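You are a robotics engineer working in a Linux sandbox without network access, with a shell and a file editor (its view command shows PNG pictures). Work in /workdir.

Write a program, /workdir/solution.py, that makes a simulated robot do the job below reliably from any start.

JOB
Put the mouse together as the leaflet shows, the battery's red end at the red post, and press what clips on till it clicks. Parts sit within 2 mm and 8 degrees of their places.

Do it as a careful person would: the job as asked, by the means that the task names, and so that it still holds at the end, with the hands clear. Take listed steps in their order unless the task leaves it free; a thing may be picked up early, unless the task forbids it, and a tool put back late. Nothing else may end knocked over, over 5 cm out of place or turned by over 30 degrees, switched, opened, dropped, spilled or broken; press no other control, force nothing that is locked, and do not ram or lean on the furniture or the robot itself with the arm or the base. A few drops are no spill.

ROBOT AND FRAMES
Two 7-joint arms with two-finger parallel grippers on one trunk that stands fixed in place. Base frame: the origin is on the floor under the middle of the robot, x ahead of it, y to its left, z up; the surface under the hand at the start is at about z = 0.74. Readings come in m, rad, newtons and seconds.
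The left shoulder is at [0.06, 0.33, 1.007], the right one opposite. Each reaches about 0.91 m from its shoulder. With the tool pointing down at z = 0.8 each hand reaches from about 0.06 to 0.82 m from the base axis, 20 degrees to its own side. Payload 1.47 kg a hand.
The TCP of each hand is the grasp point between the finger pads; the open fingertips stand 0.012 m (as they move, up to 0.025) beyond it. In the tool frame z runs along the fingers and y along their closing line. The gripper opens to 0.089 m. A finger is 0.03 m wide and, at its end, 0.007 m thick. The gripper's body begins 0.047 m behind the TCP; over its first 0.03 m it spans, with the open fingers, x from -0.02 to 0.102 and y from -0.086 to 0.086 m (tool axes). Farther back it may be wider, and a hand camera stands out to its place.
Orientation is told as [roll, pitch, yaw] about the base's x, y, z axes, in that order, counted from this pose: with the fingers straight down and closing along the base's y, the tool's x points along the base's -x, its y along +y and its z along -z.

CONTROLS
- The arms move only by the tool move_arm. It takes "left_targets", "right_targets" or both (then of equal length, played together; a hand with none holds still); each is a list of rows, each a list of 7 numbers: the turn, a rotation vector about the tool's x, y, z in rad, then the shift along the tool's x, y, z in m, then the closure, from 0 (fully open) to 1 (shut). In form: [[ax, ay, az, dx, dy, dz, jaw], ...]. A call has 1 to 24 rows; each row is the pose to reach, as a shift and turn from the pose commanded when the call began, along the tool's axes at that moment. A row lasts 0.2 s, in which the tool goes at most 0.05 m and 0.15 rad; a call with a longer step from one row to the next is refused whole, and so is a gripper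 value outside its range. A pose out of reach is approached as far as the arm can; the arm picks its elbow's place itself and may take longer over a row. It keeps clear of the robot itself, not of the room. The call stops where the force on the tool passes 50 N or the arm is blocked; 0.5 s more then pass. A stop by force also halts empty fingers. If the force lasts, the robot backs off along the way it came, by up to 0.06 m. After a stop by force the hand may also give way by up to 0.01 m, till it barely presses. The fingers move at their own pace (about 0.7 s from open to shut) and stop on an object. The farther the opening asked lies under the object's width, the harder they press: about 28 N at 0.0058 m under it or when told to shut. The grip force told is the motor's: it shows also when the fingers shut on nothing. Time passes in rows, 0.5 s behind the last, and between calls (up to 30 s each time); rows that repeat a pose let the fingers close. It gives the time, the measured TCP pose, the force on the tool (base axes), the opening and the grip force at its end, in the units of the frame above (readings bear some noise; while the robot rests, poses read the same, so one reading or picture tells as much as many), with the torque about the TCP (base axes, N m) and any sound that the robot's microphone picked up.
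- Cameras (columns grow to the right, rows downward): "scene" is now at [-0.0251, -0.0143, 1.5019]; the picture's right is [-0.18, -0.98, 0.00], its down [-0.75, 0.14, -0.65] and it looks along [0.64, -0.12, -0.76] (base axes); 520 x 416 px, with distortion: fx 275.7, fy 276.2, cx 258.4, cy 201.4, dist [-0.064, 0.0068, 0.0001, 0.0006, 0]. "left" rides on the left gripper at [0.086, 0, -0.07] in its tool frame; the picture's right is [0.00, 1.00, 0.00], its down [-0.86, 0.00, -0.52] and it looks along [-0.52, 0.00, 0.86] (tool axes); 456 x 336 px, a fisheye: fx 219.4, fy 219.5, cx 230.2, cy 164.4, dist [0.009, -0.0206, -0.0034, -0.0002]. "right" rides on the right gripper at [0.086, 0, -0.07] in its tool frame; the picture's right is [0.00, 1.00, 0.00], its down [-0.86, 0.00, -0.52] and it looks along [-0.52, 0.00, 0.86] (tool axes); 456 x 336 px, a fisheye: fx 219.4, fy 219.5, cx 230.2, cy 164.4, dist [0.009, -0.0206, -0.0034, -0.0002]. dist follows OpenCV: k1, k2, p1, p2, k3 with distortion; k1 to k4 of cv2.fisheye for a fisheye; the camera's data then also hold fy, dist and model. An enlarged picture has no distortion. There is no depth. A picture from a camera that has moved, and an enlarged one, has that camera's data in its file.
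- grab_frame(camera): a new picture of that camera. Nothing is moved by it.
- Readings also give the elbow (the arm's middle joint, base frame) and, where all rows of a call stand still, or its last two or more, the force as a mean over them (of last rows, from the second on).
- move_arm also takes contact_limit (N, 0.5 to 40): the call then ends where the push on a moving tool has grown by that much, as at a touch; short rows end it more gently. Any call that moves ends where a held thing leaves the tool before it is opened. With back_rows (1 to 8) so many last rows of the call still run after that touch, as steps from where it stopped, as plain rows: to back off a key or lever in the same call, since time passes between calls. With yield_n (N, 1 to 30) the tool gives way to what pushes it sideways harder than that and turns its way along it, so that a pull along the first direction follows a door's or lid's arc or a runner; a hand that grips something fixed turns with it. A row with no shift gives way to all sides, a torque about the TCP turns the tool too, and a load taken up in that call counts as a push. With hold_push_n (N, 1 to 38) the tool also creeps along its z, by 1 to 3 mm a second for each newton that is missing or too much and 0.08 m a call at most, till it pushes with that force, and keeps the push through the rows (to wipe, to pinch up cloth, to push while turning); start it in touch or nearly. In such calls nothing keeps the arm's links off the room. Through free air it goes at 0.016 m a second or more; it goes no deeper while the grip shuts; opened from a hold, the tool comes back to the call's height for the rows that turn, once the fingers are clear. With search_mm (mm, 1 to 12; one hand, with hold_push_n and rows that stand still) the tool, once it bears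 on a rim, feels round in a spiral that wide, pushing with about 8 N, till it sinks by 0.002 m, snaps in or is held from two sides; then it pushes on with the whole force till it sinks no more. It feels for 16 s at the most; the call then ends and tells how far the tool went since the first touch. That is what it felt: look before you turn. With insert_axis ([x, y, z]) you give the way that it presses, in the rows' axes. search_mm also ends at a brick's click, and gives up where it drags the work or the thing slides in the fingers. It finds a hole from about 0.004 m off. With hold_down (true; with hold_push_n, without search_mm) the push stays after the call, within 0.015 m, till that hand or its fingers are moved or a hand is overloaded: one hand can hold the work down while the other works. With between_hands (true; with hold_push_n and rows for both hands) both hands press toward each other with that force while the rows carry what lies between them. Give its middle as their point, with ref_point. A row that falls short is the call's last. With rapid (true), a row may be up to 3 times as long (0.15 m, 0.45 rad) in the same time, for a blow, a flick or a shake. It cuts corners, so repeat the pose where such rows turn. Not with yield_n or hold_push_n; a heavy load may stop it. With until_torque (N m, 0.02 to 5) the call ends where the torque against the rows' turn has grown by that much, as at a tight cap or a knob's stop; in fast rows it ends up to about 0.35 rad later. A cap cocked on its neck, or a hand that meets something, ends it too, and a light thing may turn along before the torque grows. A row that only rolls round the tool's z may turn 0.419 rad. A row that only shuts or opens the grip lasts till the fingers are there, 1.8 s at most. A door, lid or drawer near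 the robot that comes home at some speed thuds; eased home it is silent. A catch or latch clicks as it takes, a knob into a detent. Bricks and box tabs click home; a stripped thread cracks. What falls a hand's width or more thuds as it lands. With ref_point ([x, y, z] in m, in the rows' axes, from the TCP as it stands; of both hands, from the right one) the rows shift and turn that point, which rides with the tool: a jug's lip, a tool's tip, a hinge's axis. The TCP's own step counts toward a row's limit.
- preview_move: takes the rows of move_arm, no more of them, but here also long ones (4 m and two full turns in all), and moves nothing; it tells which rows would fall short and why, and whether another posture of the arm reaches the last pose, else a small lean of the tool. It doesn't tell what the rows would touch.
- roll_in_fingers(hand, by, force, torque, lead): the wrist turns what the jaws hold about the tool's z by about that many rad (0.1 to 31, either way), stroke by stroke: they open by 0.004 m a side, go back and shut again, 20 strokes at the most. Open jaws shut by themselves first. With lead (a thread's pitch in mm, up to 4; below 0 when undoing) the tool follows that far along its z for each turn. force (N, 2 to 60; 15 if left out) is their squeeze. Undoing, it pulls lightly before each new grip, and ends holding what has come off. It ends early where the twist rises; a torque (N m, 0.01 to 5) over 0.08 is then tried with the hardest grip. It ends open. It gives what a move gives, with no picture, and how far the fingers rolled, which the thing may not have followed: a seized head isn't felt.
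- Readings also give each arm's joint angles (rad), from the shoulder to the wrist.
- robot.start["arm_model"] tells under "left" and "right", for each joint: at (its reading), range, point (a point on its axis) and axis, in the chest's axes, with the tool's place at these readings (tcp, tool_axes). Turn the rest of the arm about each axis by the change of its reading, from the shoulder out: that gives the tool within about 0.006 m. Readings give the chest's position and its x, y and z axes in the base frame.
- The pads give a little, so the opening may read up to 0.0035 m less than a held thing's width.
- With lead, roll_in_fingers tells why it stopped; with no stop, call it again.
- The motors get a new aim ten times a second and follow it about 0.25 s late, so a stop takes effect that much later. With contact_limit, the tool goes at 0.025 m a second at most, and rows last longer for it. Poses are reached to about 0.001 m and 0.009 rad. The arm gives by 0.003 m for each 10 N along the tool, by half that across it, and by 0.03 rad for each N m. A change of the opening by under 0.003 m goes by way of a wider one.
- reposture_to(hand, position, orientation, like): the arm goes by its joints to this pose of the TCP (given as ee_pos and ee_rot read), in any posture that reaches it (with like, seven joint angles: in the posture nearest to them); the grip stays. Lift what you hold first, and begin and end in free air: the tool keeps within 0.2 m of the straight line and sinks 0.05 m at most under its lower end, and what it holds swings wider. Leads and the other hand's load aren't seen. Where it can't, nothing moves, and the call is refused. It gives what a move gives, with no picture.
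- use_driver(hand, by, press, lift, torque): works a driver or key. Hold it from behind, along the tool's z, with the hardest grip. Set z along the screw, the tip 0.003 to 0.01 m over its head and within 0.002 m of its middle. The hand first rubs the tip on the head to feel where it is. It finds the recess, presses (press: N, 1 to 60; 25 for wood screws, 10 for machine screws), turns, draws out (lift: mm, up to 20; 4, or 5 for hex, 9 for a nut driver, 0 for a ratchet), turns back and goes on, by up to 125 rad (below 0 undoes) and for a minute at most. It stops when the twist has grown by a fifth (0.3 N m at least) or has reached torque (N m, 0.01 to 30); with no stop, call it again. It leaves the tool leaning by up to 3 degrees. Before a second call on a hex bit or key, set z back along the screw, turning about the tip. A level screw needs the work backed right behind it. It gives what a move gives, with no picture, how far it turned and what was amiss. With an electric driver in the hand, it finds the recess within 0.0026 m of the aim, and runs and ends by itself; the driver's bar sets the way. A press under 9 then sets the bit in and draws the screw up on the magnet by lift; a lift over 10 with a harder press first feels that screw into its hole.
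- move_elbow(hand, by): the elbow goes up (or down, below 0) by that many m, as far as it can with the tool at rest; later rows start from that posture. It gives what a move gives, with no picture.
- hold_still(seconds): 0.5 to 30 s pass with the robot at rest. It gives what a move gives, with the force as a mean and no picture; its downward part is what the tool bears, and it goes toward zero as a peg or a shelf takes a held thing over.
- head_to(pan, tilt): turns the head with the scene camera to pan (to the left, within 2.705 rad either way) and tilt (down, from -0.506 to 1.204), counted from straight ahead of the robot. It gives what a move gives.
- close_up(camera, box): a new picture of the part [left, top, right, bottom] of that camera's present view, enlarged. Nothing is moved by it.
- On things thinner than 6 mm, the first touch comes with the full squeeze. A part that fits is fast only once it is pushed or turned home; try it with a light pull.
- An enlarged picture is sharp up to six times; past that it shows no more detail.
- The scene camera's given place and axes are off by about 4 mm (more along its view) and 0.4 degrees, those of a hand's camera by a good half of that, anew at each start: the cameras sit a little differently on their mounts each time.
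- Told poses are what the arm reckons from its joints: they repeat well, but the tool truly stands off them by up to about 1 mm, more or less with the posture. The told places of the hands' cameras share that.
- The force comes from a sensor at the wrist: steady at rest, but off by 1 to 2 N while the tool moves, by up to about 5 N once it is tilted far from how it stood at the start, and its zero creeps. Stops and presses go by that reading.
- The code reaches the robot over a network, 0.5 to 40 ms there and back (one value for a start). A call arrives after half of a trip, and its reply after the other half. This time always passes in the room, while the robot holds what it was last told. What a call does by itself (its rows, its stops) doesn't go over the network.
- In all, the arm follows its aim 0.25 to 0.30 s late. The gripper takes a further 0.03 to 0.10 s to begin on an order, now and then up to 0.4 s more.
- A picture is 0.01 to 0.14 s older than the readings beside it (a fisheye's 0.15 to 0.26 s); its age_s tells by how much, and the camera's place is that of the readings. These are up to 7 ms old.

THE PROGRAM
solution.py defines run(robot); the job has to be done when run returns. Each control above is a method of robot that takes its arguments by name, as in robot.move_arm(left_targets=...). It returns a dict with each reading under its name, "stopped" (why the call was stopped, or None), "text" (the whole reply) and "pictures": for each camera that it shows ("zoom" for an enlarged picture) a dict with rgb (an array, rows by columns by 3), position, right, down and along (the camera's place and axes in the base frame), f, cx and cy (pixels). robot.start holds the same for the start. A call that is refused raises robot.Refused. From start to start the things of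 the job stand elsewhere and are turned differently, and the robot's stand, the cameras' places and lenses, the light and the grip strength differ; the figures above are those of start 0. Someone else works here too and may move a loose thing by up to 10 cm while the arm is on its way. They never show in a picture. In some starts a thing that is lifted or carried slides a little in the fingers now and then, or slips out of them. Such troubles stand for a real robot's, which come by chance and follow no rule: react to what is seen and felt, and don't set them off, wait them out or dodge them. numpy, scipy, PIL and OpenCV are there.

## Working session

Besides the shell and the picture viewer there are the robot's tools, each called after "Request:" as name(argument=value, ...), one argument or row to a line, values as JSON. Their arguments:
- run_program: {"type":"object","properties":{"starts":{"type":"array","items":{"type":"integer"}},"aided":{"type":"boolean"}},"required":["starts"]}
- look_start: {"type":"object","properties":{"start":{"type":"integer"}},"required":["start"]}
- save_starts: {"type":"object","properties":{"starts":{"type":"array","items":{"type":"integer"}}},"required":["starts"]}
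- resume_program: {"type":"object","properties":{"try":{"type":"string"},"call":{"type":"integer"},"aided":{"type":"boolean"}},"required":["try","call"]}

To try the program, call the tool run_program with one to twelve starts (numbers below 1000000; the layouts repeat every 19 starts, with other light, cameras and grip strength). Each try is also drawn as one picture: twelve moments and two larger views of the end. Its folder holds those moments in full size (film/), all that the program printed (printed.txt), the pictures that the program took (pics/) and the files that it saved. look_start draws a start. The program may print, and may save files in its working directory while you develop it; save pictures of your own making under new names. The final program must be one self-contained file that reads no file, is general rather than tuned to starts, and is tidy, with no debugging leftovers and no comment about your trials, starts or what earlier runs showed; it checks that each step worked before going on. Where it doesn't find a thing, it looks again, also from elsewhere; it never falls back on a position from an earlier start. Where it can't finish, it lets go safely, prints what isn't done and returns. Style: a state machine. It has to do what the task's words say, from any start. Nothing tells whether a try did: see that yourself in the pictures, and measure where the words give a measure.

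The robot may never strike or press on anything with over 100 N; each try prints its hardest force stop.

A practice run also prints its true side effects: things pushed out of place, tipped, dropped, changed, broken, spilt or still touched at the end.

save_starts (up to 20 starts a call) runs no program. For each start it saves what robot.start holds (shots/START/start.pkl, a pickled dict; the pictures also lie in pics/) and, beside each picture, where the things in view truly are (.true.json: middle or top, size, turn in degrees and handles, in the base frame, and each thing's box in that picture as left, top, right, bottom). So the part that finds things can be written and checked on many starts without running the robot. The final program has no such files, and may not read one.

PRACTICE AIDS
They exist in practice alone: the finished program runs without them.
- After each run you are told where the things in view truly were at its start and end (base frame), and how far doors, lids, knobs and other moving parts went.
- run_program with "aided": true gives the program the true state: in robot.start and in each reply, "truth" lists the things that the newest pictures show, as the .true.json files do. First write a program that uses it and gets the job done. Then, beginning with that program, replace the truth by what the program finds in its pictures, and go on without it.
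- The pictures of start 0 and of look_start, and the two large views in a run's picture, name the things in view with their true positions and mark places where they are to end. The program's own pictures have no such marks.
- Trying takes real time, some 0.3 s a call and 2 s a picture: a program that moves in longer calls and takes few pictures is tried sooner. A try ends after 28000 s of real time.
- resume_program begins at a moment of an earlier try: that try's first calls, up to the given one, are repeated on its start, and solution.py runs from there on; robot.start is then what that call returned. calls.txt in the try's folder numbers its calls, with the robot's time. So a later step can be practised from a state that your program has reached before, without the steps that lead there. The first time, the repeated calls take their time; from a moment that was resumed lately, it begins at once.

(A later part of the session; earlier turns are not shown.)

```bash
cd /workdir && cat src/c_arm.py && cat dev/sub.py dev/fails.sh dev/step.sh
```

```text
# ---------------------------------------------------------------- arms

FULL_OPENING = 88.7
MOUNT = frame(rot(EY * -31.14 * DEG) @ rot(EZ * 90 * DEG), (85.67, 0, -70.29))
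FINGERS_DOWN = np.diag([1., -1., -1.])
WRIST_BEHIND, WRIST_OFFSET, STRETCH = 247., 76., 648.
EASY_JOINTS = [-3, -3, -3, -3, -2, 0.3, -2.75], [3, 3, 3, 3, 2, 3, 2.75]
PAD_HALF, PAD_SETBACK, PAD_LENGTH = 15., 2., 36.
FINGER = Mesh([prism(oblong(14.8, 19, y=-19.8, corner=2.7), -2.1, 0, pose=ON_EDGE),
               prism(oblong(16, 20.65, y=-20.35, corner=3.3), -7.1, -2.1, pose=ON_EDGE),
               block(-7.5, 7.5, 7.1, 14.3, -60, -10, UNSEEN)])


class Failure(Exception):
    """A step did not work; the state machine decides what to do about it."""


def tip_of(opening):
    """How far the fingertips stand beyond the TCP."""
    return np.sqrt(55 ** 2 - (opening / 2 - 9) ** 2) - 29.7


def both_sides(boxes):
    """Boxes given as (half length in x, from y, to y, from z, to z) and their mirror images, as pairs of corners."""
    return np.array([[(-x, min(side * y0, side * y1), z0), (x, max(side * y0, side * y1), z1)]
                     for x, y0, y1, z0, z1 in boxes for side in (1, -1)])


def finger_boxes(narrow, wide):
    """The room that the fingers' plates and ribs take while they move between two openings."""
    tip, inner, outer = tip_of(np.clip(18, narrow, wide)), narrow / 2, wide / 2
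    return both_sides([(15, inner, outer + 7.1, tip - 42, tip), (15.7, inner + 2, outer + 7.1, tip - 42, tip - 0.7),
                       (7.5, inner + 7, outer + 13.3, tip - 60, tip - 7.7)])


def finger_corners(opening):
    """The points of the fingers that touch a floor first."""
    plate = oblong(15.7, 20, y=-20, corner=3.3)[:10]
    layers = [(plate, 2.1), (plate, 7.1), (oblong(14.3, 0, y=-1.5)[:2], 0), (oblong(7.5, 0, y=-7.7)[:2], 13.3)]
    return np.array([(x, side * (opening / 2 + y), tip_of(opening) + z) for outline, y in layers for x, z in outline for side in (1, -1)])


def hand_boxes(opening):
    """The room that the links, the body, the camera and the wrist take."""
    tip, half = tip_of(opening), opening / 2
    links = both_sides([(9, half, half + 24, tip - 60, tip - 36), (9, half, half + 38, tip - 70, tip - 47)])
    knuckles = 60 + 0.31 * opening
    return np.concatenate([links, [[(-10, -knuckles, -100), (10, knuckles, -36 - 0.2 * opening)],
                                   [(-25, -52, -100), (25, 52, -47)], [(-38, -52, -150), (38, 52, -100)],
                                   [(-56, -16, -118), (0, 16, -80)], [(70, -16, -100), (108, 16, -62)],
                                   [(0, -16, -130), (90, 16, -85)], [(-40, -40, -290), (40, 40, -150)]]])


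def corners_of(boxes):
    return np.concatenate([np.where(choice, boxes[:, 0], boxes[:, 1]) for choice in itertools.product((0, 1), repeat=3)])


def finger_poses(tool, opening):
    return [tool @ turn(EZ, side) @ shift(0, opening / 2, tip_of(opening)) for side in (0, np.pi)]


def tool_axes(heading, lean=(0, 0, 0)):
    """Fingers down with the camera toward the heading, then leant by a rotation vector."""
    return rot(lean) @ rot(EZ * heading) @ FINGERS_DOWN


class Rig:
    """The robot's controls, its latest readings and how many clips it has heard to close and not to open again."""

    def __init__(self, robot):
        self.robot, self.readings, self.clicks = robot, dict(robot.start), 0
        self.arms = [Arm(self, 'left'), Arm(self, 'right')]

    def call(self, control, **arguments):
        try:
            reply = getattr(self.robot, control)(**arguments)
        except self.robot.Refused as refusal:
            raise Failure(f'{control} was refused: {refusal}')
        self.readings.update(reply)
        heard = str(reply.get('heard'))
        self.clicks += heard.count('snap') + heard.count('click') - heard.count('pop')
        return reply


class Arm:
    """One arm: its kinematics, its moves and its gripper."""

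    def __init__(self, rig, side):
        self.rig, self.side, self.sign = rig, side, 1 if side == 'left' else -1
        start = rig.readings
        model, chest = start['arm_model'][side], np.array(start['chest axes']).T
        chest = frame(chest, 1000 * np.array(start['chest position']))
        self.zero, self.limits = np.array(model['at']), np.array(model['range'])
        self.pivots = apply(chest, 1000 * np.array(model['point']))
        self.axes = unit(np.array(model['axis']) @ chest[:3, :3].T)
        tool = Rotation.from_matrix(np.array(model['tool_axes']).T).as_matrix()
        self.tool = chest @ frame(tool, 1000 * np.array(model['tcp']))
        self.shoulder = apply(chest, (60, 330 * self.sign, 0))
        self.lens = start['pictures'][side]
        self.mount, self.bias = MOUNT, np.zeros(3)
        self.aim, self.jaw = self.pose, self.opening

    def reading(self, name):
        return np.array(self.rig.readings[f'{self.side}_{name}'], float)

    @property
    def pose(self):
        axes = Rotation.from_euler('xyz', self.reading('ee_rot')).as_matrix() @ np.diag([-1., 1., -1.])
        return frame(axes, 1000 * self.reading('ee_pos') + self.bias)

    @property
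    def opening(self):
        return 1000 * float(self.reading('opening'))

    @property
    def force(self):
        return self.reading('ft_force')

    def forward(self, joints):
        """For rows of joint angles: the tool's axes and place, and a point on each joint's axis with its direction."""
        turned, place, pivots, axes = np.tile(np.eye(3), (len(joints), 1, 1)), np.zeros((len(joints), 3)), [], []
        for pivot, axis, angle in zip(self.pivots, self.axes, (joints - self.zero).T):
            pivots.append(turned @ pivot + place)
            axes.append(turned @ axis)
            turned = turned @ Rotation.from_rotvec(np.outer(angle, axis)).as_matrix()
            place = pivots[-1] - turned @ pivot
        return turned @ self.tool[:3, :3], turned @ self.tool[:3, 3] + place, np.stack(pivots, 1), np.stack(axes, 1)

    def attitude(self, pose):
        """The tool's lean, and its spin counted from where the camera faces away from the shoulder."""
        lean = turn_between(-EZ, pose[:3, 2])
        x = rot(-lean) @ pose[:3, 0]
        return lean, wrap(np.arctan2(x[1], x[0]) - self.bearing(pose[:3, 3] - WRIST_BEHIND * pose[:3, 2]))

    def bearing(self, point):
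        return np.arctan2(point[1] - self.shoulder[1], point[0] - self.shoulder[0])

    def posed(self, position, lean, spin):
        wrist = position + WRIST_BEHIND * rot(lean) @ EZ
        return frame(tool_axes(self.bearing(wrist) + spin, lean), position)

    def slack(self, pose):
        """How much farther the arm could stretch at this pose."""
        span = pose[:3, 3] - WRIST_BEHIND * pose[:3, 2] - self.shoulder
        along = span @ pose[:3, 2]
        return STRETCH - np.hypot(along, np.sqrt(max(span @ span - along ** 2, 0)) - WRIST_OFFSET)

    def solve(self, poses):
        """Joint angles of the natural, elbow-up posture at each pose, and whether the arm can take it."""
        poses = np.reshape(poses, (-1, 4, 4))
        joints = np.array([[-self.sign * self.bearing(pose[:3, 3] - WRIST_BEHIND * pose[:3, 2]), 0.4, 0, 1.6, 0, 1.2,
                            self.sign * self.attitude(pose)[1]] for pose in poses]).reshape(-1, 7)
        busy, solved = np.array([self.slack(pose) > 2 for pose in poses], bool), np.zeros(len(poses), bool)
        for _ in range(40):
            if not busy.any():
                break
            turned, place, pivots, axes = self.forward(joints[busy])
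            twist = Rotation.from_matrix(poses[busy, :3, :3] @ turned.transpose(0, 2, 1)).as_rotvec()
            miss = np.c_[poses[busy, :3, 3] - place, 250 * twist]
            columns = np.concatenate([np.cross(axes, place[:, None] - pivots), 250 * axes], 2)
            change = (columns @ np.linalg.solve(columns.transpose(0, 2, 1) @ columns + 60 * np.eye(6), miss[..., None]))[..., 0]
            joints[busy] += change * 0.4 / np.maximum(np.abs(change).max(1, keepdims=True), 0.4)
            solved[busy] = np.linalg.norm(miss, axis=1) < 1
            busy &= ~solved
        low, high = np.maximum(self.limits[:, 0] + 0.2, EASY_JOINTS[0]), np.minimum(self.limits[:, 1] - 0.2, EASY_JOINTS[1])
        return joints, solved & ((joints > low) & (joints < high)).all(1)

    def within_reach(self, pose, slack=10):
        """The pose, drawn toward the shoulder as far as is needed to reach it."""
        while self.slack(pose) < slack:
            pose = moved(pose, 3 * unit((self.shoulder - pose[:3, 3]) * [1, 1, 0]))
        return pose

    def boxes(self, pose, opening):
        """The boxes that hold the hand and the last joint but one, in the tool's frame."""
        toward = WRIST_OFFSET * unit(apply(inverse(pose), self.shoulder + 250 * EZ)[:2])
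        joint = np.array([*toward, -WRIST_BEHIND])
        return np.concatenate([finger_boxes(opening, opening), hand_boxes(opening), [[joint - 48, joint + 48]]])

    def run(self, poses, stride=40., rest=0, **options):
        """Go through the poses in straight rows; the reason if the arm was stopped, else None."""
        rows, previous = [], self.aim
        for pose in poses:
            count = max(np.linalg.norm(pose[:3, 3] - previous[:3, 3]) / stride,
                        angle_of(inverse(previous) @ pose) / (0.13 * min(stride / 20, 1)), 1)
            rows += [blend(previous, pose, share) for share in np.linspace(0, 1, int(np.ceil(count)) + 1)[1:]]
            previous = pose
        rows += [previous] * rest
        closure = float(np.clip(1 - self.jaw / FULL_OPENING, 0, 1))
        for first in range(0, len(rows), 24):
            batch = rows[first:first + 24]
            steps = [inverse(self.aim) @ pose for pose in batch]
            targets = [[*map(float, rotvec(step)), *map(float, step[:3, 3] / 1000), closure] for step in steps]
            reply = self.rig.call('move_arm', **{f'{self.side}_targets': targets}, **options)
            self.aim = frame(rot(rotvec(batch[-1])), batch[-1][:3, 3])
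            short = np.linalg.norm(self.aim[:3, 3] - self.pose[:3, 3]) > 6 + 0.4 * np.linalg.norm(self.force)
            if reply['stopped'] or short:
                self.aim = self.pose
                return reply['stopped'] or 'the arm fell short'
        if rest and not options:
            self.aim = blend(self.aim, self.pose, 0.5)  # what is commanded is not told, so it is gauged from the readings
        return None

    def go(self, *poses, **options):
        reason = self.run(poses, **options)
        if reason:
            raise Failure(f'{self.side} arm: {reason}')

    def way(self, start, goal, spin=None):
        """Poses from start to goal that turn the wrist the way round which its last joint allows."""
        (lean0, spin0), (lean1, spin1) = self.attitude(start), self.attitude(goal)
        spin0 = spin0 if spin is None else spin + wrap(spin0 - spin)
        count = 1 + int(max(np.linalg.norm(goal[:3, 3] - start[:3, 3]) / 36,
                            (abs(spin1 - spin0) + np.linalg.norm(lean1 - lean0)) / 0.11))
        return [self.posed(start[:3, 3] + k * (goal[:3, 3] - start[:3, 3]), lean0 + k * (lean1 - lean0),
                           spin0 + k * (spin1 - spin0)) for k in np.arange(1, count + 1) / count]

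    @property
    def spin(self):
        return self.sign * self.reading('joint angles')[6]

    def set_jaw(self, opening, rest=1):
        self.jaw = min(opening, FULL_OPENING)
        self.go(self.aim, rest=rest)

    def settle(self, pose, axes=np.eye(3), within=0.3):
        """Goes to a pose; the joints move in steps, so the aim is varied until the reading is near along the axes."""
        for k, dither in enumerate(all_round(6)):
            if np.linalg.norm(axes @ (self.pose[:3, 3] - pose[:3, 3])) < within + 0.08 * k:
                return
            self.go(moved(pose, 0.3 * dither * (k > 0)), stride=15, rest=2)
def sub(fn,a,b):
    fn='/workdir/'+fn; s=open(fn).read(); assert s.count(a)==1,(fn,a[:60],s.count(a)); open(fn,'w').write(s.replace(a,b))
def between(fn,a,b,new):
    fn='/workdir/'+fn; s=open(fn).read(); assert s.count(a)==1,(fn,a,s.count(a)); i=s.index(a); j=s.index(b,i+1) if b else len(s); open(fn,'w').write(s[:i]+new+s[j:])
#!/bin/bash
# compact list of failures per run
for d in /workdir/runs/$1*; do echo -n "${d##*start}: "; awk '/=== step/{s=$0; sub(/.*=== step /,"",s); sub(/ .*/,"",s)} /!!!/{m=$0; sub(/.*!!! /,"",m); gsub(/the |is |where it |was |thought to be/,"",m); m=s" "substr(m,1,'${2:-48}'); if(!(m in c)) o[n++]=m; c[m]++} END{for(i=0;i<n;i++) if (o[i]!~/mouse put/) printf "[%s]%s ",o[i],(c[o[i]]>1?"x"c[o[i]]:""); print ""}' $d/notes.txt; done
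#!/bin/bash
# usage: step.sh RUN STEP [width]
sed -n "/=== step $2 /,/=== step $(($2+1)) /p" /workdir/runs/$1/notes.txt | sed -e 's/^\[ *[0-9]*\] *//' -e 's/  */ /g' -e 's/\[ /[/g' -e 's/stopped in row/row/; s/; the commanded pose.*//' | grep -v '^call.*stopped' | cut -c1-${3:-140}
```

```bash
cd /workdir && cat src/e_world.py
```

```text
# ---------------------------------------------------------------- the table and what lies on it

TABLE = 740.
ROAM = 150.  # how far from the mat a part is looked for


class Thing:
    """A part or a fixture; the pose of a part is None while it is not known where it is."""

    def __init__(self, kind, pose=None):
        self.kind, self.pose = kind, pose
        self.seated, self.absent = False, []  # whether it is part of the mouse, and where it was looked for in vain

    @property
    def middle(self):
        return apply(self.pose, self.kind.mesh.centre)


def inside(points, box, grown=0.):
    x, y = points[..., 0], points[..., 1]
    return (x > box[0] - grown) & (x < box[1] + grown) & (y > box[2] - grown) & (y < box[3] + grown)


class World:
    """What is known of the table.  The station is the frame of the mouse, with its origin on the mat."""

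    def __init__(self, station, leaflet):
        self.station, self.leaflet = station, leaflet
        self.base, self.board = Thing(BASE, station), Thing(PROJECT_BOARD, station)
        self.fixtures = [self.base] + [Thing(kind, station @ pose) for kind, pose in STANDS]
        self.parts = []
        baskets = [block(*box, -MAT_HEIGHT, BASKET_HEIGHT) for box in BASKETS]
        shirts = [block(*np.add(box, (25, -25, 25, -25)), BASKET_HEIGHT, SHIRT_HEIGHT) for box in BASKETS]
        self.furniture = Mesh(baskets + shirts)
        self.furniture_cloud = np.vstack([self.furniture.cloud(6), PROJECT_BOARD.cloud,
                                          apply(leaflet @ LEAFLET_LEAN, LEAFLET.cloud(5))])

    def things(self, but=None):
        return [thing for thing in self.fixtures + self.parts if thing is not but and thing.pose is not None]

    def screens(self, but=None):
        furniture = [(PROJECT_BOARD.mesh, self.board.pose), (self.furniture, self.station), (LEAFLET, self.leaflet_pose)]
        return furniture + [(thing.kind.mesh, thing.pose) for thing in self.things(but)]

    @property
    def leaflet_pose(self):
        return self.station @ self.leaflet @ LEAFLET_LEAN

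    def obstacles(self, about, but=None, fine=0., far=400.):
        """Points on the things and the furniture round a place; within the fine distance they lie close together."""
        clouds = [apply(self.station, self.furniture_cloud)]
        for thing in self.things(but):
            clouds.append(apply(thing.pose, thing.kind.sparse))
            if np.linalg.norm(thing.middle - about) < fine + thing.kind.mesh.radius:
                points = apply(thing.pose, thing.kind.cloud)
                clouds.append(points[np.linalg.norm(points - about, axis=1) < fine])
        points = np.vstack(clouds)
        return points[np.linalg.norm(points - about, axis=1) < far]

    def room(self, pose, boxes, points):
        """How far some boxes, given in the frame of a pose, stay from the points and from the furniture under them."""
        corners = apply(pose, corners_of(boxes))
        least = (corners[:, 2] - self.ground(corners)).min()
        local = apply(inverse(pose), points[points[:, 2] > corners[:, 2].min() - least])
        local = local[((local > boxes[:, 0].min(0) - least) & (local < boxes[:, 1].max(0) + least)).all(1)]
        for low, high in boxes:
            least = min(least, np.linalg.norm(np.maximum(np.maximum(low - local, local - high), 0), axis=1).min(initial=least))
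        return least

    def correct(self, change):
        self.station = change @ self.station
        for thing in [self.board, *self.things()]:
            thing.pose = change @ thing.pose

    @property
    def mouse(self):
        return [self.base] + [part for part in self.parts if part.seated]

    def shift_mouse(self, change):
        for thing in self.mouse:
            thing.pose = change @ thing.pose

    def neighbours(self, part, within):
        """The loose parts that come so near to a part, the nearest first."""
        tree = cKDTree(apply(part.pose, part.kind.sparse))
        gaps = {other: tree.query(apply(other.pose, other.kind.sparse))[0].min()
                for other in self.parts if other is not part and other.pose is not None and not other.seated}
        return sorted((other for other in gaps if gaps[other] < within), key=gaps.get)

    def floor(self, points, grown=0.):
        """The height of the mat or the table under the points."""
        return self.station[2, 3] - MAT_HEIGHT * ~inside(apply(inverse(self.station), points), MAT, grown)

    def ground(self, points):
        """The height of the furniture under the points: mat, table, baskets and leaflet."""
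        local = apply(inverse(self.station), points)
        height = -MAT_HEIGHT * ~inside(local, MAT)
        for basket in BASKETS:
            height = np.where(inside(local, basket, -25), SHIRT_HEIGHT, np.where(inside(local, basket, -3), BASKET_HEIGHT, height))
        local = apply(inverse(self.leaflet), local)
        slope = np.minimum(local[..., 1] * np.tan(LEAFLET_SLOPE), LEAFLET_LENGTH * np.sin(LEAFLET_SLOPE)) - MAT_HEIGHT + 3
        behind = inside(local, (-LEAFLET_WIDTH / 2, LEAFLET_WIDTH / 2, 0, LEAFLET_LENGTH))
        return self.station[2, 3] + np.where(behind, slope, height)

    def gap_under(self, kind, pose, doubt=0.):
        """How far a part is above the floor, as little as the doubt about the mat's rim allows."""
        points = apply(pose, kind.sparse)
        return np.clip(0, *((points[:, 2] - self.floor(points, grown)).min() for grown in (doubt, -doubt)))

    def relief(self, points):
        """The height of the floor under the points, or of the mouse where they are over it."""
        def cells(points):
            return tuple(np.moveaxis(np.clip((points - self.base.middle)[..., :2] / 2 + 45, 0, 89).astype(int), -1, 0))

        cloud, heights = np.vstack([apply(thing.pose, thing.kind.cloud) for thing in self.mouse]), np.zeros((90, 90))
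        np.maximum.at(heights, cells(cloud), cloud[:, 2])
        return np.maximum(heights[cells(points)], self.floor(points))

    def laid(self, kind, view, pixel, attitude):
        """The poses in which a part, seen at a pixel, rests on the table, the mat or the mouse."""
        height = self.station[2, 3] - ((kind.mesh.hull - kind.mesh.centre) @ attitude[2]).min()
        origins = np.array([view.on_level(pixel, height + level) for level in np.arange(-MAT_HEIGHT, 37)]) - attitude @ kind.mesh.centre
        points = origins[:, None] + kind.sparse @ attitude.T
        near_mouse = np.linalg.norm(origins - self.base.middle, axis=1).min() < 120
        gaps = np.abs([(points[..., 2] - under(points)).min(1) for under in (self.floor, self.relief)[:1 + near_mouse]])
        return [frame(attitude, origin) for origin in origins[(gaps < gaps.min(1, keepdims=True) + 0.1).any(0)]]

    def clashes(self, part, pose):
        """Whether a part at this pose would be well inside of the furniture or of another thing."""
        points = apply(pose, part.kind.sparse)
        near = [thing for thing in self.things(part)
                if np.linalg.norm(thing.middle - points.mean(0)) < thing.kind.mesh.radius + part.kind.mesh.radius]
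        under = np.maximum(self.ground(points), self.relief(points) if self.base in near else 0)
        return (under > points[:, 2] + 4).mean() > 0.2 or any(
            (thing.kind.depth(apply(inverse(thing.pose), points)) > -1).mean() > 0.5 for thing in near if thing not in self.mouse)

    def open_ground(self, view, shown):
        """A mask of where a picture shows the mat or the table round it, and no things but those to be shown."""
        pixels = np.mgrid[:view.size[0]:4, :view.size[1]:4].T + 1.5
        level = self.station[2, 3]
        free = inside(apply(inverse(self.station), view.on_level(pixels, level)), MAT, ROAM)
        for height in (0, BASKET_HEIGHT - 1):
            free &= self.ground(view.on_level(pixels, level + height)) < level + max(height, 25)
        mask = cv2.resize(free.astype('f4'), tuple(view.size), interpolation=cv2.INTER_NEAREST)
        for thing in self.things():
            if thing not in shown and view.within(view.pixels(thing.middle), -200):
                outline = cv2.convexHull(view.pixels(apply(thing.pose, thing.kind.mesh.hull)).astype('i4'))
                cv2.polylines(cv2.fillPoly(mask, [outline], 0), [outline], True, 0, 3)
        return mask

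    def guesses(self, part, views, pixels, downs, keep=8):
        """Poses of a part that is seen near one of these pixels of the first view, the likeliest first."""
        kind, view, screens = part.kind, views[0], self.screens(part)
        turns = attitudes(kind, downs)
        found = sorted((entry for pixel in pixels for entry in match(
            kind, view, pixel, self.floor(view.on_level(pixel, self.station[2, 3])), turns)[:8 * keep]), key=lambda e: -e[0])
        poses = []
        for _, attitude, pixel in found:
            if len(poses) < keep:
                poses += [pose for pose in self.laid(kind, view, pixel, attitude)
                          if not any(kind.alike(pose, other) for other in poses) and not self.clashes(part, pose)]
        return ranked(self.refined(kind, pose, views, screens) for pose in poses)

    def search(self, part, views, pixels, enough, known=()):
        """Guesses of a part's pose: first as it would rest on the flat and, if none is good enough, turned any way."""
        kind = part.kind
        twins = [thing.pose for thing in self.things(part) if thing.kind is kind]

        def own(guesses):
            return ranked(guess for guess in guesses if all(kind.apart(guess.pose, twin)[0] > 4 for twin in twins))

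        guesses = own([*(self.refined(kind, pose, views, self.screens(part)) for pose in known),
                       *self.guesses(part, views, pixels, kind.downs)])
        if not guesses or guesses[0].score < enough:
            guesses = own(guesses + self.guesses(part, views, pixels, all_round(70), keep=16))
        return own(self.polished(part, views, guesses)) if guesses and (len(views) > 1 or guesses[0].score < 2.5) else guesses

    def rested(self, part, pose, views):
        """The pose, squared up if the part rests flat on one of its sides, and set on the floor if it is nearly there."""
        kind, screens = part.kind, self.screens(part)
        pose = fit(kind.mesh, kind.levelled(pose), views, (1, 1, 1, 0.05, 0.05, 0.05), (4, 3, 3), screens, kind.paints)
        tilt = turn_between(pose[:3, :3] @ kind.side_down(pose), -EZ)
        if np.linalg.norm(tilt) * kind.mesh.radius < 0.7:
            pose = twisted(pose, tilt, apply(pose, kind.mesh.centre))
            pose = fit(kind.mesh, pose, views, (1, 1, 1, 1e-4, 1e-4, 0.05), (3, 3), screens, kind.paints)
        gap = self.gap_under(kind, pose, 1.)
        return moved(pose, -gap * EZ) if abs(gap) < 1.2 else pose

    def polished(self, part, views, guesses):
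        """The guesses with those that come of nudging the best one or turning it by quarter turns."""
        kind, screens, view = part.kind, self.screens(part), views[0]
        for variants in (quarter_turns, nudges, nudges):
            best, poses = guesses[0], []
            for pose in variants(kind, best.pose):
                if len(views) == 1:
                    middle = apply(pose, kind.mesh.centre)
                    pose = min(self.laid(kind, view, view.pixels(middle), pose[:3, :3]),
                               key=lambda laid: np.linalg.norm(laid[:3, 3] - pose[:3, 3]))
                poses.append(pose)
            guesses = ranked([*guesses, *(self.refined(kind, pose, views, screens) for pose in poses)])
            if variants is nudges and guesses[0].score < best.score + 0.2:
                break
        return guesses

    @staticmethod
    def refined(kind, pose, views, screens):
        blur = kind.mesh.radius * views[0].scale(apply(pose, kind.mesh.centre)) / COARSE_RADIUS
        reaches = [int(max(3, k * blur)) for k in (4, 3, 2, 1, 0)]
        play = (3, 3, 0.5 if len(views) == 1 else 3, 0.1, 0.1, 0.3)
        return judge(kind, fit(kind.mesh, pose, views, play, reaches, screens, kind.paints), views, screens)


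def ranked(guesses):
    return sorted(guesses, key=lambda guess: -guess.score)


def quarter_turns(kind, pose):
    """The other poses in which a part fills nearly the same box."""
    size, poses = np.ptp(kind.mesh.hull, axis=0), [pose]
    for matrix in Rotation.create_group('O').as_matrix():
        other = pose @ twisted(np.eye(4), rotvec(matrix), kind.mesh.centre)
        if np.abs(np.log(np.abs(matrix) @ size / size)).max() < 0.5 and not any(kind.alike(other, known) for known in poses):
            poses.append(other)
    return poses[1:]


def nudges(kind, pose):
    size, middle = np.ptp(kind.mesh.hull, axis=0), apply(pose, kind.mesh.centre)
    return [other for k, axis in enumerate(pose[:3, :3].T) for way in (1, -1)
            for other in (moved(pose, way * axis * (1 + size[k] / 6)), twisted(pose, way * axis * 0.3, middle))]


def board_in(view):
    """The station as the outline of the green mat tells it, or None."""
    mask = cv2.morphologyEx(mat_pixels(view.rgb).astype('u1'), cv2.MORPH_OPEN, np.ones((3, 3)))
    contours = cv2.findContours(mask, cv2.RETR_EXTERNAL, cv2.CHAIN_APPROX_NONE)[0]
    for contour in sorted(contours, key=cv2.contourArea, reverse=True)[:3]:
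        rim = view.on_level(contour[:, 0], TABLE + MAT_HEIGHT)
        middle, (length, width), angle = cv2.minAreaRect(rim[:, :2].astype('f4'))
        if length < width:
            length, width, angle = width, length, angle + 90
        if abs(length - MAT[1] + MAT[0]) < 40 and abs(width - MAT[3] + MAT[2]) < 40:
            stations = [shift(*middle, TABLE + MAT_HEIGHT) @ turn(EZ, (angle + way) * DEG) @ shift(y=-(MAT[2] + MAT[3]) / 2)
                        for way in (0, 180)]
            dark = [sampled(view.paint('black'), view.pixels(apply(station, BASE.sparse))[None]).mean() for station in stations]
            filled = cv2.fillPoly(np.zeros_like(view.rgb), [cv2.convexHull(contour)], (99, 99, 99))
            station = fit(Mesh([block(*MAT, -0.5, 0)]), stations[np.argmax(dark)], [View(filled, view.focal, view.centre, view.pose)],
                          play=(20, 20, 20, 0.01, 0.01, 0.05), reaches=(16, 10, 5), wobble=0.01)
            return fit(STATION, station, [view], play=(5, 5, 5, 0.01, 0.01, 0.01), reaches=(4, 4, 3, 3), wobble=0.01)
    return None


def leaflet_in(view, station):
    """Where the foot of the leaflet stands, in the station's frame."""
    maps = view.edge_maps()
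    places = np.array(list(itertools.product(np.arange(-220, 220, 2.), np.arange(MAT[3], 230, 1.5), [0])))
    best = -1, None
    for yaw in np.arange(-8, 8.1, 0.7) * DEG:
        pose = station @ shift(y=160) @ turn(EZ, yaw) @ LEAFLET_LEAN
        points, tangents, _ = LEAFLET.outline(apply(inverse(pose), view.eye), 30 / view.focal)
        points, tangents = points[points[:, 1] < 70], tangents[points[:, 1] < 70]
        normals = view.project(pose, points, tangents)[1]
        pixels = view.pixels(apply(pose, points) + (places[:, None] - [0, 160, 0]) @ station[:3, :3].T)
        x, y = np.clip(np.round(pixels).astype(int), 0, view.size - 1).transpose(2, 0, 1)
        scores = (maps[sixteenths(normals) % 8, y, x] * view.within(pixels)).sum(1)
        if scores.max() > best[0]:
            best = scores.max(), shift(*places[scores.argmax()]) @ turn(EZ, yaw)
    return best[1]
```

```bash
cd /workdir && cat src/d_vision.py; grep -n "WHEEL" -B12 -A6 src/b_models.py | sed -n 1,80p
```

```text
# ---------------------------------------------------------------- pictures

MAT_COLOUR = np.array([96., 125., 103.])
COARSE_RADIUS, COARSE_REACH = 20, 14

Trace = collections.namedtuple('Trace', 'points pixels normals offsets strengths shares')
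Guess = collections.namedtuple('Guess', 'pose score')


def mat_pixels(rgb):
    red, green, blue = rgb.astype('f4').transpose(2, 0, 1)
    return (green > 1.12 * red) & (green > 1.12 * blue) & (green < 1.55 * red) & (green > 30)


def blurred(image, sigma):
    return cv2.GaussianBlur(image, (0, 0), sigma)


def sampled(image, pixels):
    """The image's values at an array (rows by columns by 2) of pixels."""
    pixels = pixels.astype('f4')
    return cv2.remap(image, pixels[..., 0], pixels[..., 1], cv2.INTER_LINEAR, borderMode=cv2.BORDER_REPLICATE)


def sixteenths(directions):
    return np.round(np.arctan2(directions[:, 1], directions[:, 0]) * 8 / np.pi).astype(int) % 16


def credit(edge):
    """What a point of an outline adds to the score of a pose, by the strength of the edge there."""
    return 1 - 2 * np.exp(-edge / 0.4)


def fitting(inside, outside):
    """By how much the paint on its two sides strengthens or weakens a rim."""
    return 0.45 + inside * (1.05 - 0.55 * outside) - 0.2 * outside


def shares(pixels, normals):
    """Weights by which edges that run too close together in the picture count as one."""
    if len(pixels) < 2:
        return np.ones(len(pixels))
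    a, b = cKDTree(pixels).query_pairs(3.5, output_type='ndarray').T
    overlap = (1 - np.linalg.norm(pixels[a] - pixels[b], axis=1) / 4) * 1.5 * (normals[a] * normals[b]).sum(1) ** 2
    return 1 / (1 + np.bincount(np.r_[a, b], np.r_[overlap, overlap], len(pixels)))


def visible(points, eye, screens):
    """Which points lie behind none of the screens, given as (mesh, pose)."""
    shown, rays = np.ones(len(points), bool), unit(points - eye)
    for mesh, pose in screens:
        middle = apply(pose, mesh.centre) - eye
        near = shown & (middle @ middle - (rays @ middle) ** 2 < mesh.radius ** 2)
        if near.any():
            shown[near] = ~mesh.hides(apply(inverse(pose), points[near]), apply(inverse(pose), eye), 0.8)
    return shown


class View:
    """A picture without distortion, with the pose of its camera and what of the robot is in its way."""

    def __init__(self, rgb, focal, centre, pose, screens=()):
        self.rgb, self.focal, self.centre, self.pose, self.screens = rgb, focal, np.array(centre), pose, list(screens)
        self.colours = blurred(rgb, 0.8)
        self.image = 22 * np.sqrt(self.colours + 15)
        self.size = np.array(rgb.shape[1::-1])
        self.grain = 0.5 + 0.5 * np.median(np.linalg.norm(self.image[::4, 2::4] - self.image[::4, :-2:4], axis=2))
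        self.paints, self.telling = {}, np.ones(rgb.shape[:2], 'f4')

    @property
    def eye(self):
        return self.pose[:3, 3]

    def pixels(self, points):
        seen = (points - self.eye) @ self.pose[:3, :3]
        return self.centre + self.focal * seen[..., :2] / np.maximum(seen[..., 2:], 1)

    def on_level(self, pixels, height):
        """Where the rays through the pixels come to a height."""
        rays = ((pixels - self.centre) / self.focal) @ self.pose[:3, :2].T + self.pose[:3, 2]
        return self.eye + rays * (height - self.eye[2]) / np.minimum(rays[..., 2:], -1e-3)

    def scale(self, point):
        """Pixels to the millimetre at a point."""
        return self.focal / max((point - self.eye) @ self.pose[:3, 2], 1)

    def within(self, pixels, border=3):
        return ((pixels > border) & (pixels < self.size - 1 - border)).all(-1)

    def cropped(self, pixel, zoom, half):
        image = blurred(self.rgb, 0.4 / zoom) if zoom < 0.8 else self.rgb
        grid = (np.mgrid[:2 * half + 1, :2 * half + 1].T - half) / zoom + pixel
        crop = View(sampled(image, grid), self.focal * zoom, (self.centre - pixel) * zoom + half, self.pose)
        crop.telling = sampled(self.telling, grid)
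        return crop

    def discount(self, mesh, pose):
        """Marks the edges of a piece of furniture, which tell nothing of a part."""
        points = apply(pose, mesh.outline(apply(inverse(pose), self.eye), 2 / self.focal)[0])
        for point in points[self.within(self.pixels(points))]:
            cv2.circle(self.telling, np.round(self.pixels(point)).astype(int), int(3 + self.scale(point)), 0.3, -1)

    def paint(self, name):
        """How well each pixel matches a paint, from 0 to 1."""
        if name not in self.paints:
            red, green, blue = np.log(self.colours + 8).transpose(2, 0, 1)
            tones = red - green, blue - green, np.maximum(np.maximum(red, green), blue) - np.log(MAT_COLOUR[1] + 8)
            excess = sum((np.maximum(np.maximum(low - tone, tone - high), 0) / (0.02 + 0.15 * (high - low))) ** 2
                         for tone, (low, high) in zip(tones, PAINTS[name]))
            self.paints[name] = np.exp(-excess).astype('f4')
        return self.paints[name]

    def strength(self, gradient):
        """A gradient as the strength of an edge, from 0 to 1."""
        above = np.maximum(gradient - self.grain, 0)
        return above / (above + 5)

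    def gradients(self):
        """The squared gradient as a vector of twice its angle, in which the colours add up."""
        across, down = cv2.Sobel(self.image, -1, 1, 0) / 8, cv2.Sobel(self.image, -1, 0, 1) / 8
        return (across ** 2 - down ** 2).sum(2), 2 * (across * down).sum(2)

    def edge_maps(self):
        """The strength of the edges across each of eight directions."""
        straight, slanted = self.gradients()
        squares = (straight * np.cos(a) + slanted * np.sin(a) for a in np.arange(8) * np.pi / 4)
        return np.array([blurred(self.strength(np.sqrt(np.maximum(square, 0))), 1.1) for square in squares], 'f4')

    def project(self, pose, points, tangents):
        """Pixels of edge points, and the edges' normals in the picture (outward on a rim)."""
        pixels = self.pixels(apply(pose, points))
        along = unit(self.pixels(apply(pose, points + 0.01 * tangents)) - pixels)
        return pixels, np.c_[-along[:, 1], along[:, 0]]

    def shows(self, points, screens):
        return self.within(self.pixels(points)) & visible(points, self.eye, [*screens, *self.screens])

    def trace(self, mesh, pose, screens, reach, names=()):
        """Follows the mesh's visible edges in the picture, up to so many pixels to either side."""
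        points, tangents, paints = mesh.outline(apply(inverse(pose), self.eye), 4 / self.focal)
        shown = self.shows(apply(pose, points), screens)
        if not shown.any():
            return None
        pixels, normals = self.project(pose, points[shown], tangents[shown])
        steps = np.arange(-reach - 2, reach + 3)
        lines = pixels[:, None] + steps[:, None] * normals[:, None]
        profiles = np.mean([sampled(self.image, lines + k * normals[:, None, ::-1] * [-1, 1]) for k in (-1.5, 0, 1.5)], 0)
        slope = np.linalg.norm(profiles[:, 2:] - profiles[:, :-2], axis=2) / 2
        before, here, after = slope[:, :-2], slope[:, 1:-1], slope[:, 2:]
        peaks = (here >= before) & (here > after)
        offsets = steps[2:-2] + peaks * 0.5 * (before - after) / np.minimum(before - 2 * here + after, -1e-6)
        strengths, paints = peaks * self.strength(here), paints[shown]
        side = normals[:, None] * max(2.5, 0.6 * self.scale(apply(pose, mesh.centre)))
        for k, name in enumerate(names):
            factors = fitting(*(sampled(self.paint(name), lines[:, 2:-2] + way * side) for way in (-1, 1)))
            strengths[paints == k] *= factors[paints == k]
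        best = np.arange(len(pixels)), (strengths * np.exp(-2 * (offsets / reach) ** 2)).argmax(1)
        return Trace(apply(pose, points[shown]), pixels, normals, offsets[best], strengths[best],
                     shares(pixels, normals))

    def sensitivity(self, trace):
        """How far each edge point moves along its normal, in pixels, for each millimetre that it moves in space."""
        seen = (trace.points - self.eye) @ self.pose[:3, :3]
        inward = -(trace.normals * seen[:, :2]).sum(1) / seen[:, 2]
        return self.focal / seen[:, 2:] * np.c_[trace.normals, inward] @ self.pose[:3, :3].T


def slide(view, mesh, pose, screens, reach):
    """The shift across the line of sight, up to so many millimetres, that lays the mesh's edges best on the picture's."""
    middle = apply(pose, mesh.centre)
    zoom = min(1., 20 / reach / view.scale(middle))
    crop = view.cropped((view.size - 1) / 2, zoom, int(view.size.max() * zoom / 2))
    points, tangents, _ = mesh.outline(apply(inverse(pose), view.eye), 2 / crop.focal)
    shown = view.shows(apply(pose, points), screens)
    if not shown.any():
        return np.zeros(3)
    pixels, normals = crop.project(pose, points[shown], tangents[shown])
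    steps = int(reach * crop.scale(middle)) + 1
    maps = np.pad(crop.edge_maps(), ((0, 0), (steps + 1, steps + 1), (steps + 1, steps + 1)))
    windows = np.lib.stride_tricks.sliding_window_view(maps, (2 * steps + 1, 2 * steps + 1), (1, 2))
    x, y = np.round(pixels).astype(int).T + 1
    scores = np.tensordot(shares(2 * pixels, normals), windows[sixteenths(normals) % 8, y, x], 1)
    row, column = divmod(scores.argmax(), 2 * steps + 1)
    return view.pose[:3, :2] @ (np.array([column, row]) - steps) / crop.scale(middle)


def robust_step(rows, offsets, strengths, spreads, drift, width):
    """The change of the unknowns that explains most offsets; each unknown has a spread and has drifted already."""
    change, stiffness = np.zeros(len(spreads)), np.asarray(spreads, float) ** -2
    for widening in (3, 2, 1.4, 1, 1, 1):
        weights = strengths / (1 + ((offsets - rows @ change) / (width * widening)) ** 2) ** 2 / 4
        change = np.linalg.solve(rows.T @ (rows * weights[:, None]) + np.diag(stiffness),
                                 rows.T @ (weights * offsets) - stiffness * drift)
    return change


def fit(mesh, pose, views, play, reaches, screens=(), paints=(), axes=np.eye(3), wobble=0.1):
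    """Moves a pose until the mesh's edges lie on those of the pictures.

    The play tells how far it may shift along the axes and turn about them; each camera may be off by the wobble.
    """
    spreads = np.r_[play, np.full(3 * len(views), wobble)]
    drift = np.zeros(len(spreads))
    for reach in reaches:
        middle, found = apply(pose, mesh.centre), []
        for k, view in enumerate(views):
            own = slice(6 + 3 * k, 9 + 3 * k)
            trace = view.trace(mesh, moved(pose, drift[own]), screens, reach, paints)
            if trace is not None:
                rows = np.zeros((len(trace.points), len(spreads)))
                rows[:, own] = view.sensitivity(trace)
                rows[:, :6] = np.c_[rows[:, own] @ axes, np.cross(trace.points - middle, rows[:, own]) @ axes]
                found.append((rows, trace.offsets, trace.strengths * trace.shares))
        if not found:
            break
        change = robust_step(*map(np.concatenate, zip(*found)), spreads, drift, 0.3 * reach)
        pose, drift = moved(twisted(pose, axes @ change[3:6], middle), axes @ change[:3]), drift + change
    return pose


def judge(kind, pose, views, screens=()):
    """How well the pictures bear a pose out: 2 and more for a part in plain view, below 0 where it is not."""
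    score = 0.
    for view in views:
        trace = view.trace(kind.mesh, pose, screens, 3, kind.paints)
        if trace is None:
            continue
        scale = view.scale(apply(pose, kind.mesh.centre))
        edges = trace.strengths * np.exp(-0.5 * (trace.offsets / max(0.9, 0.25 * scale)) ** 2)
        edges *= sampled(view.telling, trace.pixels[None])[0]
        score += credit(edges) @ trace.shares * 4 / scale / kind.mesh.radius
        for point, normal, name in kind.marks:
            spot = apply(pose, [point])
            if (view.eye - spot[0]) @ pose[:3, :3] @ normal >= 0 and view.shows(spot, screens)[0]:
                score += 2 * sampled(view.paint(name), view.pixels(spot)[None])[0, 0] - 1
    return Guess(pose, score / len(views))


def attitudes(kind, downs):
    """The ways in which a part may be turned while one of these directions points down."""
    found = []
    for down in downs:
        level = rot(turn_between(down, -EZ))
        found += [rot(EZ * yaw * 12 * DEG) @ level for yaw in range(30 // kind.folds_about(down))]
    return found


def hot_spots(kind, view, scale, mask, count):
    """Pixels where a part's paint stands out or meets with edges of more than one direction."""
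    size = 0.45 * kind.mesh.radius * scale
    shrink = min(1., 3 / size)

    def soft(image, sigma=size):
        return blurred(cv2.resize(image * mask, None, fx=shrink, fy=shrink, interpolation=cv2.INTER_AREA), sigma * shrink)

    straight, slanted = view.gradients()
    square = np.hypot(straight, slanted) + 1e-6
    edges = view.strength(np.sqrt(square)) * view.telling
    corners = np.maximum(soft(edges) - np.hypot(soft(edges * straight / square), soft(edges * slanted / square)), 0)
    paint = np.max([view.paint(name) for name in kind.paints], 0)
    own = np.max([view.paint(name) for name in kind.paints if name != 'black'], 0)
    spots = []
    for heat in ((soft(own) - 0.7 * soft(own, 3 * size)) * corners ** 0.2, soft(paint) * corners ** 0.7):
        rows, columns = np.nonzero((heat == cv2.dilate(heat, np.ones((5, 5)))) & (heat > 0.005))
        order = np.argsort(-heat[rows, columns])[:count]
        spots += [spot for spot in (np.c_[columns, rows][order] + 0.5) / shrink - 0.5
                  if all(np.linalg.norm(spot - other) > 0.6 * size for other in spots)]
    return spots


def match(kind, view, pixel, floor, turns):
    """Slides the part's outline over the picture round a pixel: (score, attitude, pixel of its middle), best first."""
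    mesh = kind.mesh
    zoom = COARSE_RADIUS / mesh.radius / view.scale(view.on_level(pixel, floor + mesh.radius / 2))
    half = 2 * COARSE_RADIUS + COARSE_REACH
    crop = view.cropped(pixel, zoom, half)
    edges = np.tile(1.15 * crop.edge_maps() * crop.telling, (2, 1, 1))
    grid = np.mgrid[:2 * half + 1, :2 * half + 1].T
    sides = [2.5 * np.array([np.cos(a), np.sin(a)]) for a in np.arange(16) * np.pi / 8]
    rims = [edges * [fitting(sampled(paint, grid - side), sampled(paint, grid + side)) for side in sides]
            for paint in map(crop.paint, kind.paints)]
    width = 2 * COARSE_REACH + 1
    windows = np.lib.stride_tricks.sliding_window_view(credit(np.array([edges, *rims])), (width, width), (2, 3))
    found = []
    for attitude in turns:
        middle = view.on_level(pixel, floor - ((mesh.hull - mesh.centre) @ attitude[2]).min())
        pose = frame(attitude, middle - attitude @ mesh.centre)
        points, tangents, paints = mesh.sketch((view.eye - pose[:3, 3]) @ attitude)
        pixels, normals = crop.project(pose, points, tangents)
        x, y = np.clip(np.round(pixels).astype(int) - COARSE_REACH, 0, 2 * (half - COARSE_REACH)).T
        scores = np.tensordot(shares(2 * pixels, normals), windows[(paints + 1) % (len(rims) + 1), sixteenths(normals), y, x], 1)
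        row, column = divmod(scores.argmax(), width)
        found.append((scores[row, column] / 10, attitude, pixel + (np.array([column, row]) - COARSE_REACH) / zoom))
    return sorted(found, key=lambda entry: -entry[0])
192-                                  pose=turn(EY, 90 * DEG))],
193-               paints=['black', 'red'], axis=EX, folds=12, pinches=[pinch(EY, (-24, 23), 6.95, 0), pinch(EX, 24.75, 1.5, 1.5)])
194-WEIGHT = Kind('weight', [turned([(5.3, -8.5), (6, -7.8), (6, 7.8), (5.3, 8.5)])], paints=['brass'],
195-              downs=UPRIGHT + [EY], folds=12, flip=EX, pinches=[pinch(EX, 6, 0, 7.8), pinch(EZ, 3.5, 3.5, 8.5)])
196-LENS = Kind('lens', [block(-6, 6, -8, 8, 0, 4.1), block(-3.4, 3.4, -4.95, 4.95, 4.1, 13.4)], paints=['yellow'],
197-            downs=UPRIGHT + [(1, 0, 0.28), (0, 1, 0.33), EZ], folds=2, layings=standing_up((0.6, 0, -1), (0, 0.6, -1)),
198-            pinches=[pinch(EY, 3.4, 4.95, (4.1, 13.4)), pinch(EX, 3.4, 4.95, (4.1, 13.4)),
199-                     pinch(EY, 6, 8, (0, 4.1)), pinch(EX, 6, 8, (0, 4.1)), pinch(EZ, 3.4, 4.95, (0, 13.4))])
200-CIRCUIT_BOARD = make_circuit_board()
201-SWITCH = Kind('microswitch', [block(-6.35, 6.35, -2.85, 2.85, 0, 9), block(-1.3, 1.3, -0.7, 0.7, 9, 9.5)],
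202-              paints=['red'], marks=[((0, 0, 9.3), (0, 0, 1), 'white')], downs=ALL_SIDES, folds=2,
203-              pinches=[pinch(axis, 6.35, 2.85, (0, 9)) for axis in (EX, EY, EZ)])
204:WHEEL = Kind('scroll wheel', [turned([(9.35, -3.3), (10, -2.7), (10, 2.7), (9.35, 3.3)], count=36, pose=ON_EDGE),
205-                              turned([(1.5, -6.9), (1.5, 6.9)], count=12, pose=ON_EDGE)],
206-             paints=['grey'], downs=UPRIGHT + [(0, 1, -0.45)], axis=EY, folds=12, flip=EZ,
207-             pinches=[Pinch(EY, [apply(ON_EDGE, ring(circle(9.3), z)) for z in (3.3, -3.3)]), pinch(EX, 10, 2.7, 0)])
208-BUTTON = Kind('speed button', [rounded(6.55, 7.25, 2.1, [(0, 0), (0, 7.2), (0.4, 7.6), (0, 8), (0, 23.05), (1.05, 24.1)])],
209-              [ring(oblong(4.4, 5.9), 0)], paints=['white'], downs=ALL_SIDES, folds=2,
210-              pinches=[pinch(EY, 4.5, 7.25, (0, 23)), pinch(EX, 6.55, 5.2, (0, 23)), pinch(EZ, 5, 6, (0, 24.1))])
--
215-MAT_HEIGHT, BASKET_HEIGHT, SHIRT_HEIGHT = 11., 49., 82.
216-BASKETS = [(-616, -319, -206, 36), (319, 616, -206, 36)]
217-LEAFLET_WIDTH, LEAFLET_LENGTH, LEAFLET_SLOPE = 422., 302., 62 * DEG
218-PROJECT_BOARD = Kind('project board', [block(*MAT, -MAT_HEIGHT, 0)], spacing=100)
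219-LEAFLET = Mesh([block(-LEAFLET_WIDTH / 2, LEAFLET_WIDTH / 2, 0, LEAFLET_LENGTH, -5, 0)])
220-LEAFLET_LEAN = shift(z=2.4 - MAT_HEIGHT) @ turn(EX, LEAFLET_SLOPE)
221-STAND_PIN = Kind('stand pin', [turned([(3.9, 0), (3.9, 6.6), (2.1, 6.6), (2.1, 11.9), (1.1, 13)], count=16)], folds=12)
222-RAIL = Kind('rail', [block(-2, 2, -17, 17, 0, 8)])
223-BAR = Kind('bar', [block(-14, 14, -1.3, 1.3, 0, 3)])
224-STANDS = [(STAND_PIN, shift(194.6, 45)), (STAND_PIN, shift(194.6, -5)), (RAIL, shift(-142, -95)), (RAIL, shift(-118, -95)),
225-          (BAR, shift(-212, 74.7)), (BAR, shift(-212, 57.3)), (Kind('holder', [block(-14.8, 14.8, -9, 9, 0, 5)]), shift(-125, 70)),
226-          (Kind('wheel stand', fork(0, 5.3) + fork(0, -5.3)), shift(125, 65))]
227:ON_STANDS = {CIRCUIT_BOARD: shift(-130, -95, 8), WHEEL: shift(125, 65, 13)}
228-STATION = Mesh([block(*MAT, -MAT_HEIGHT, 0)] + [(apply(pose, points), triangles, paint) for kind, pose in [(BASE, shift())] + STANDS
229-                                               for points, triangles, paint in kind.surfaces])
```

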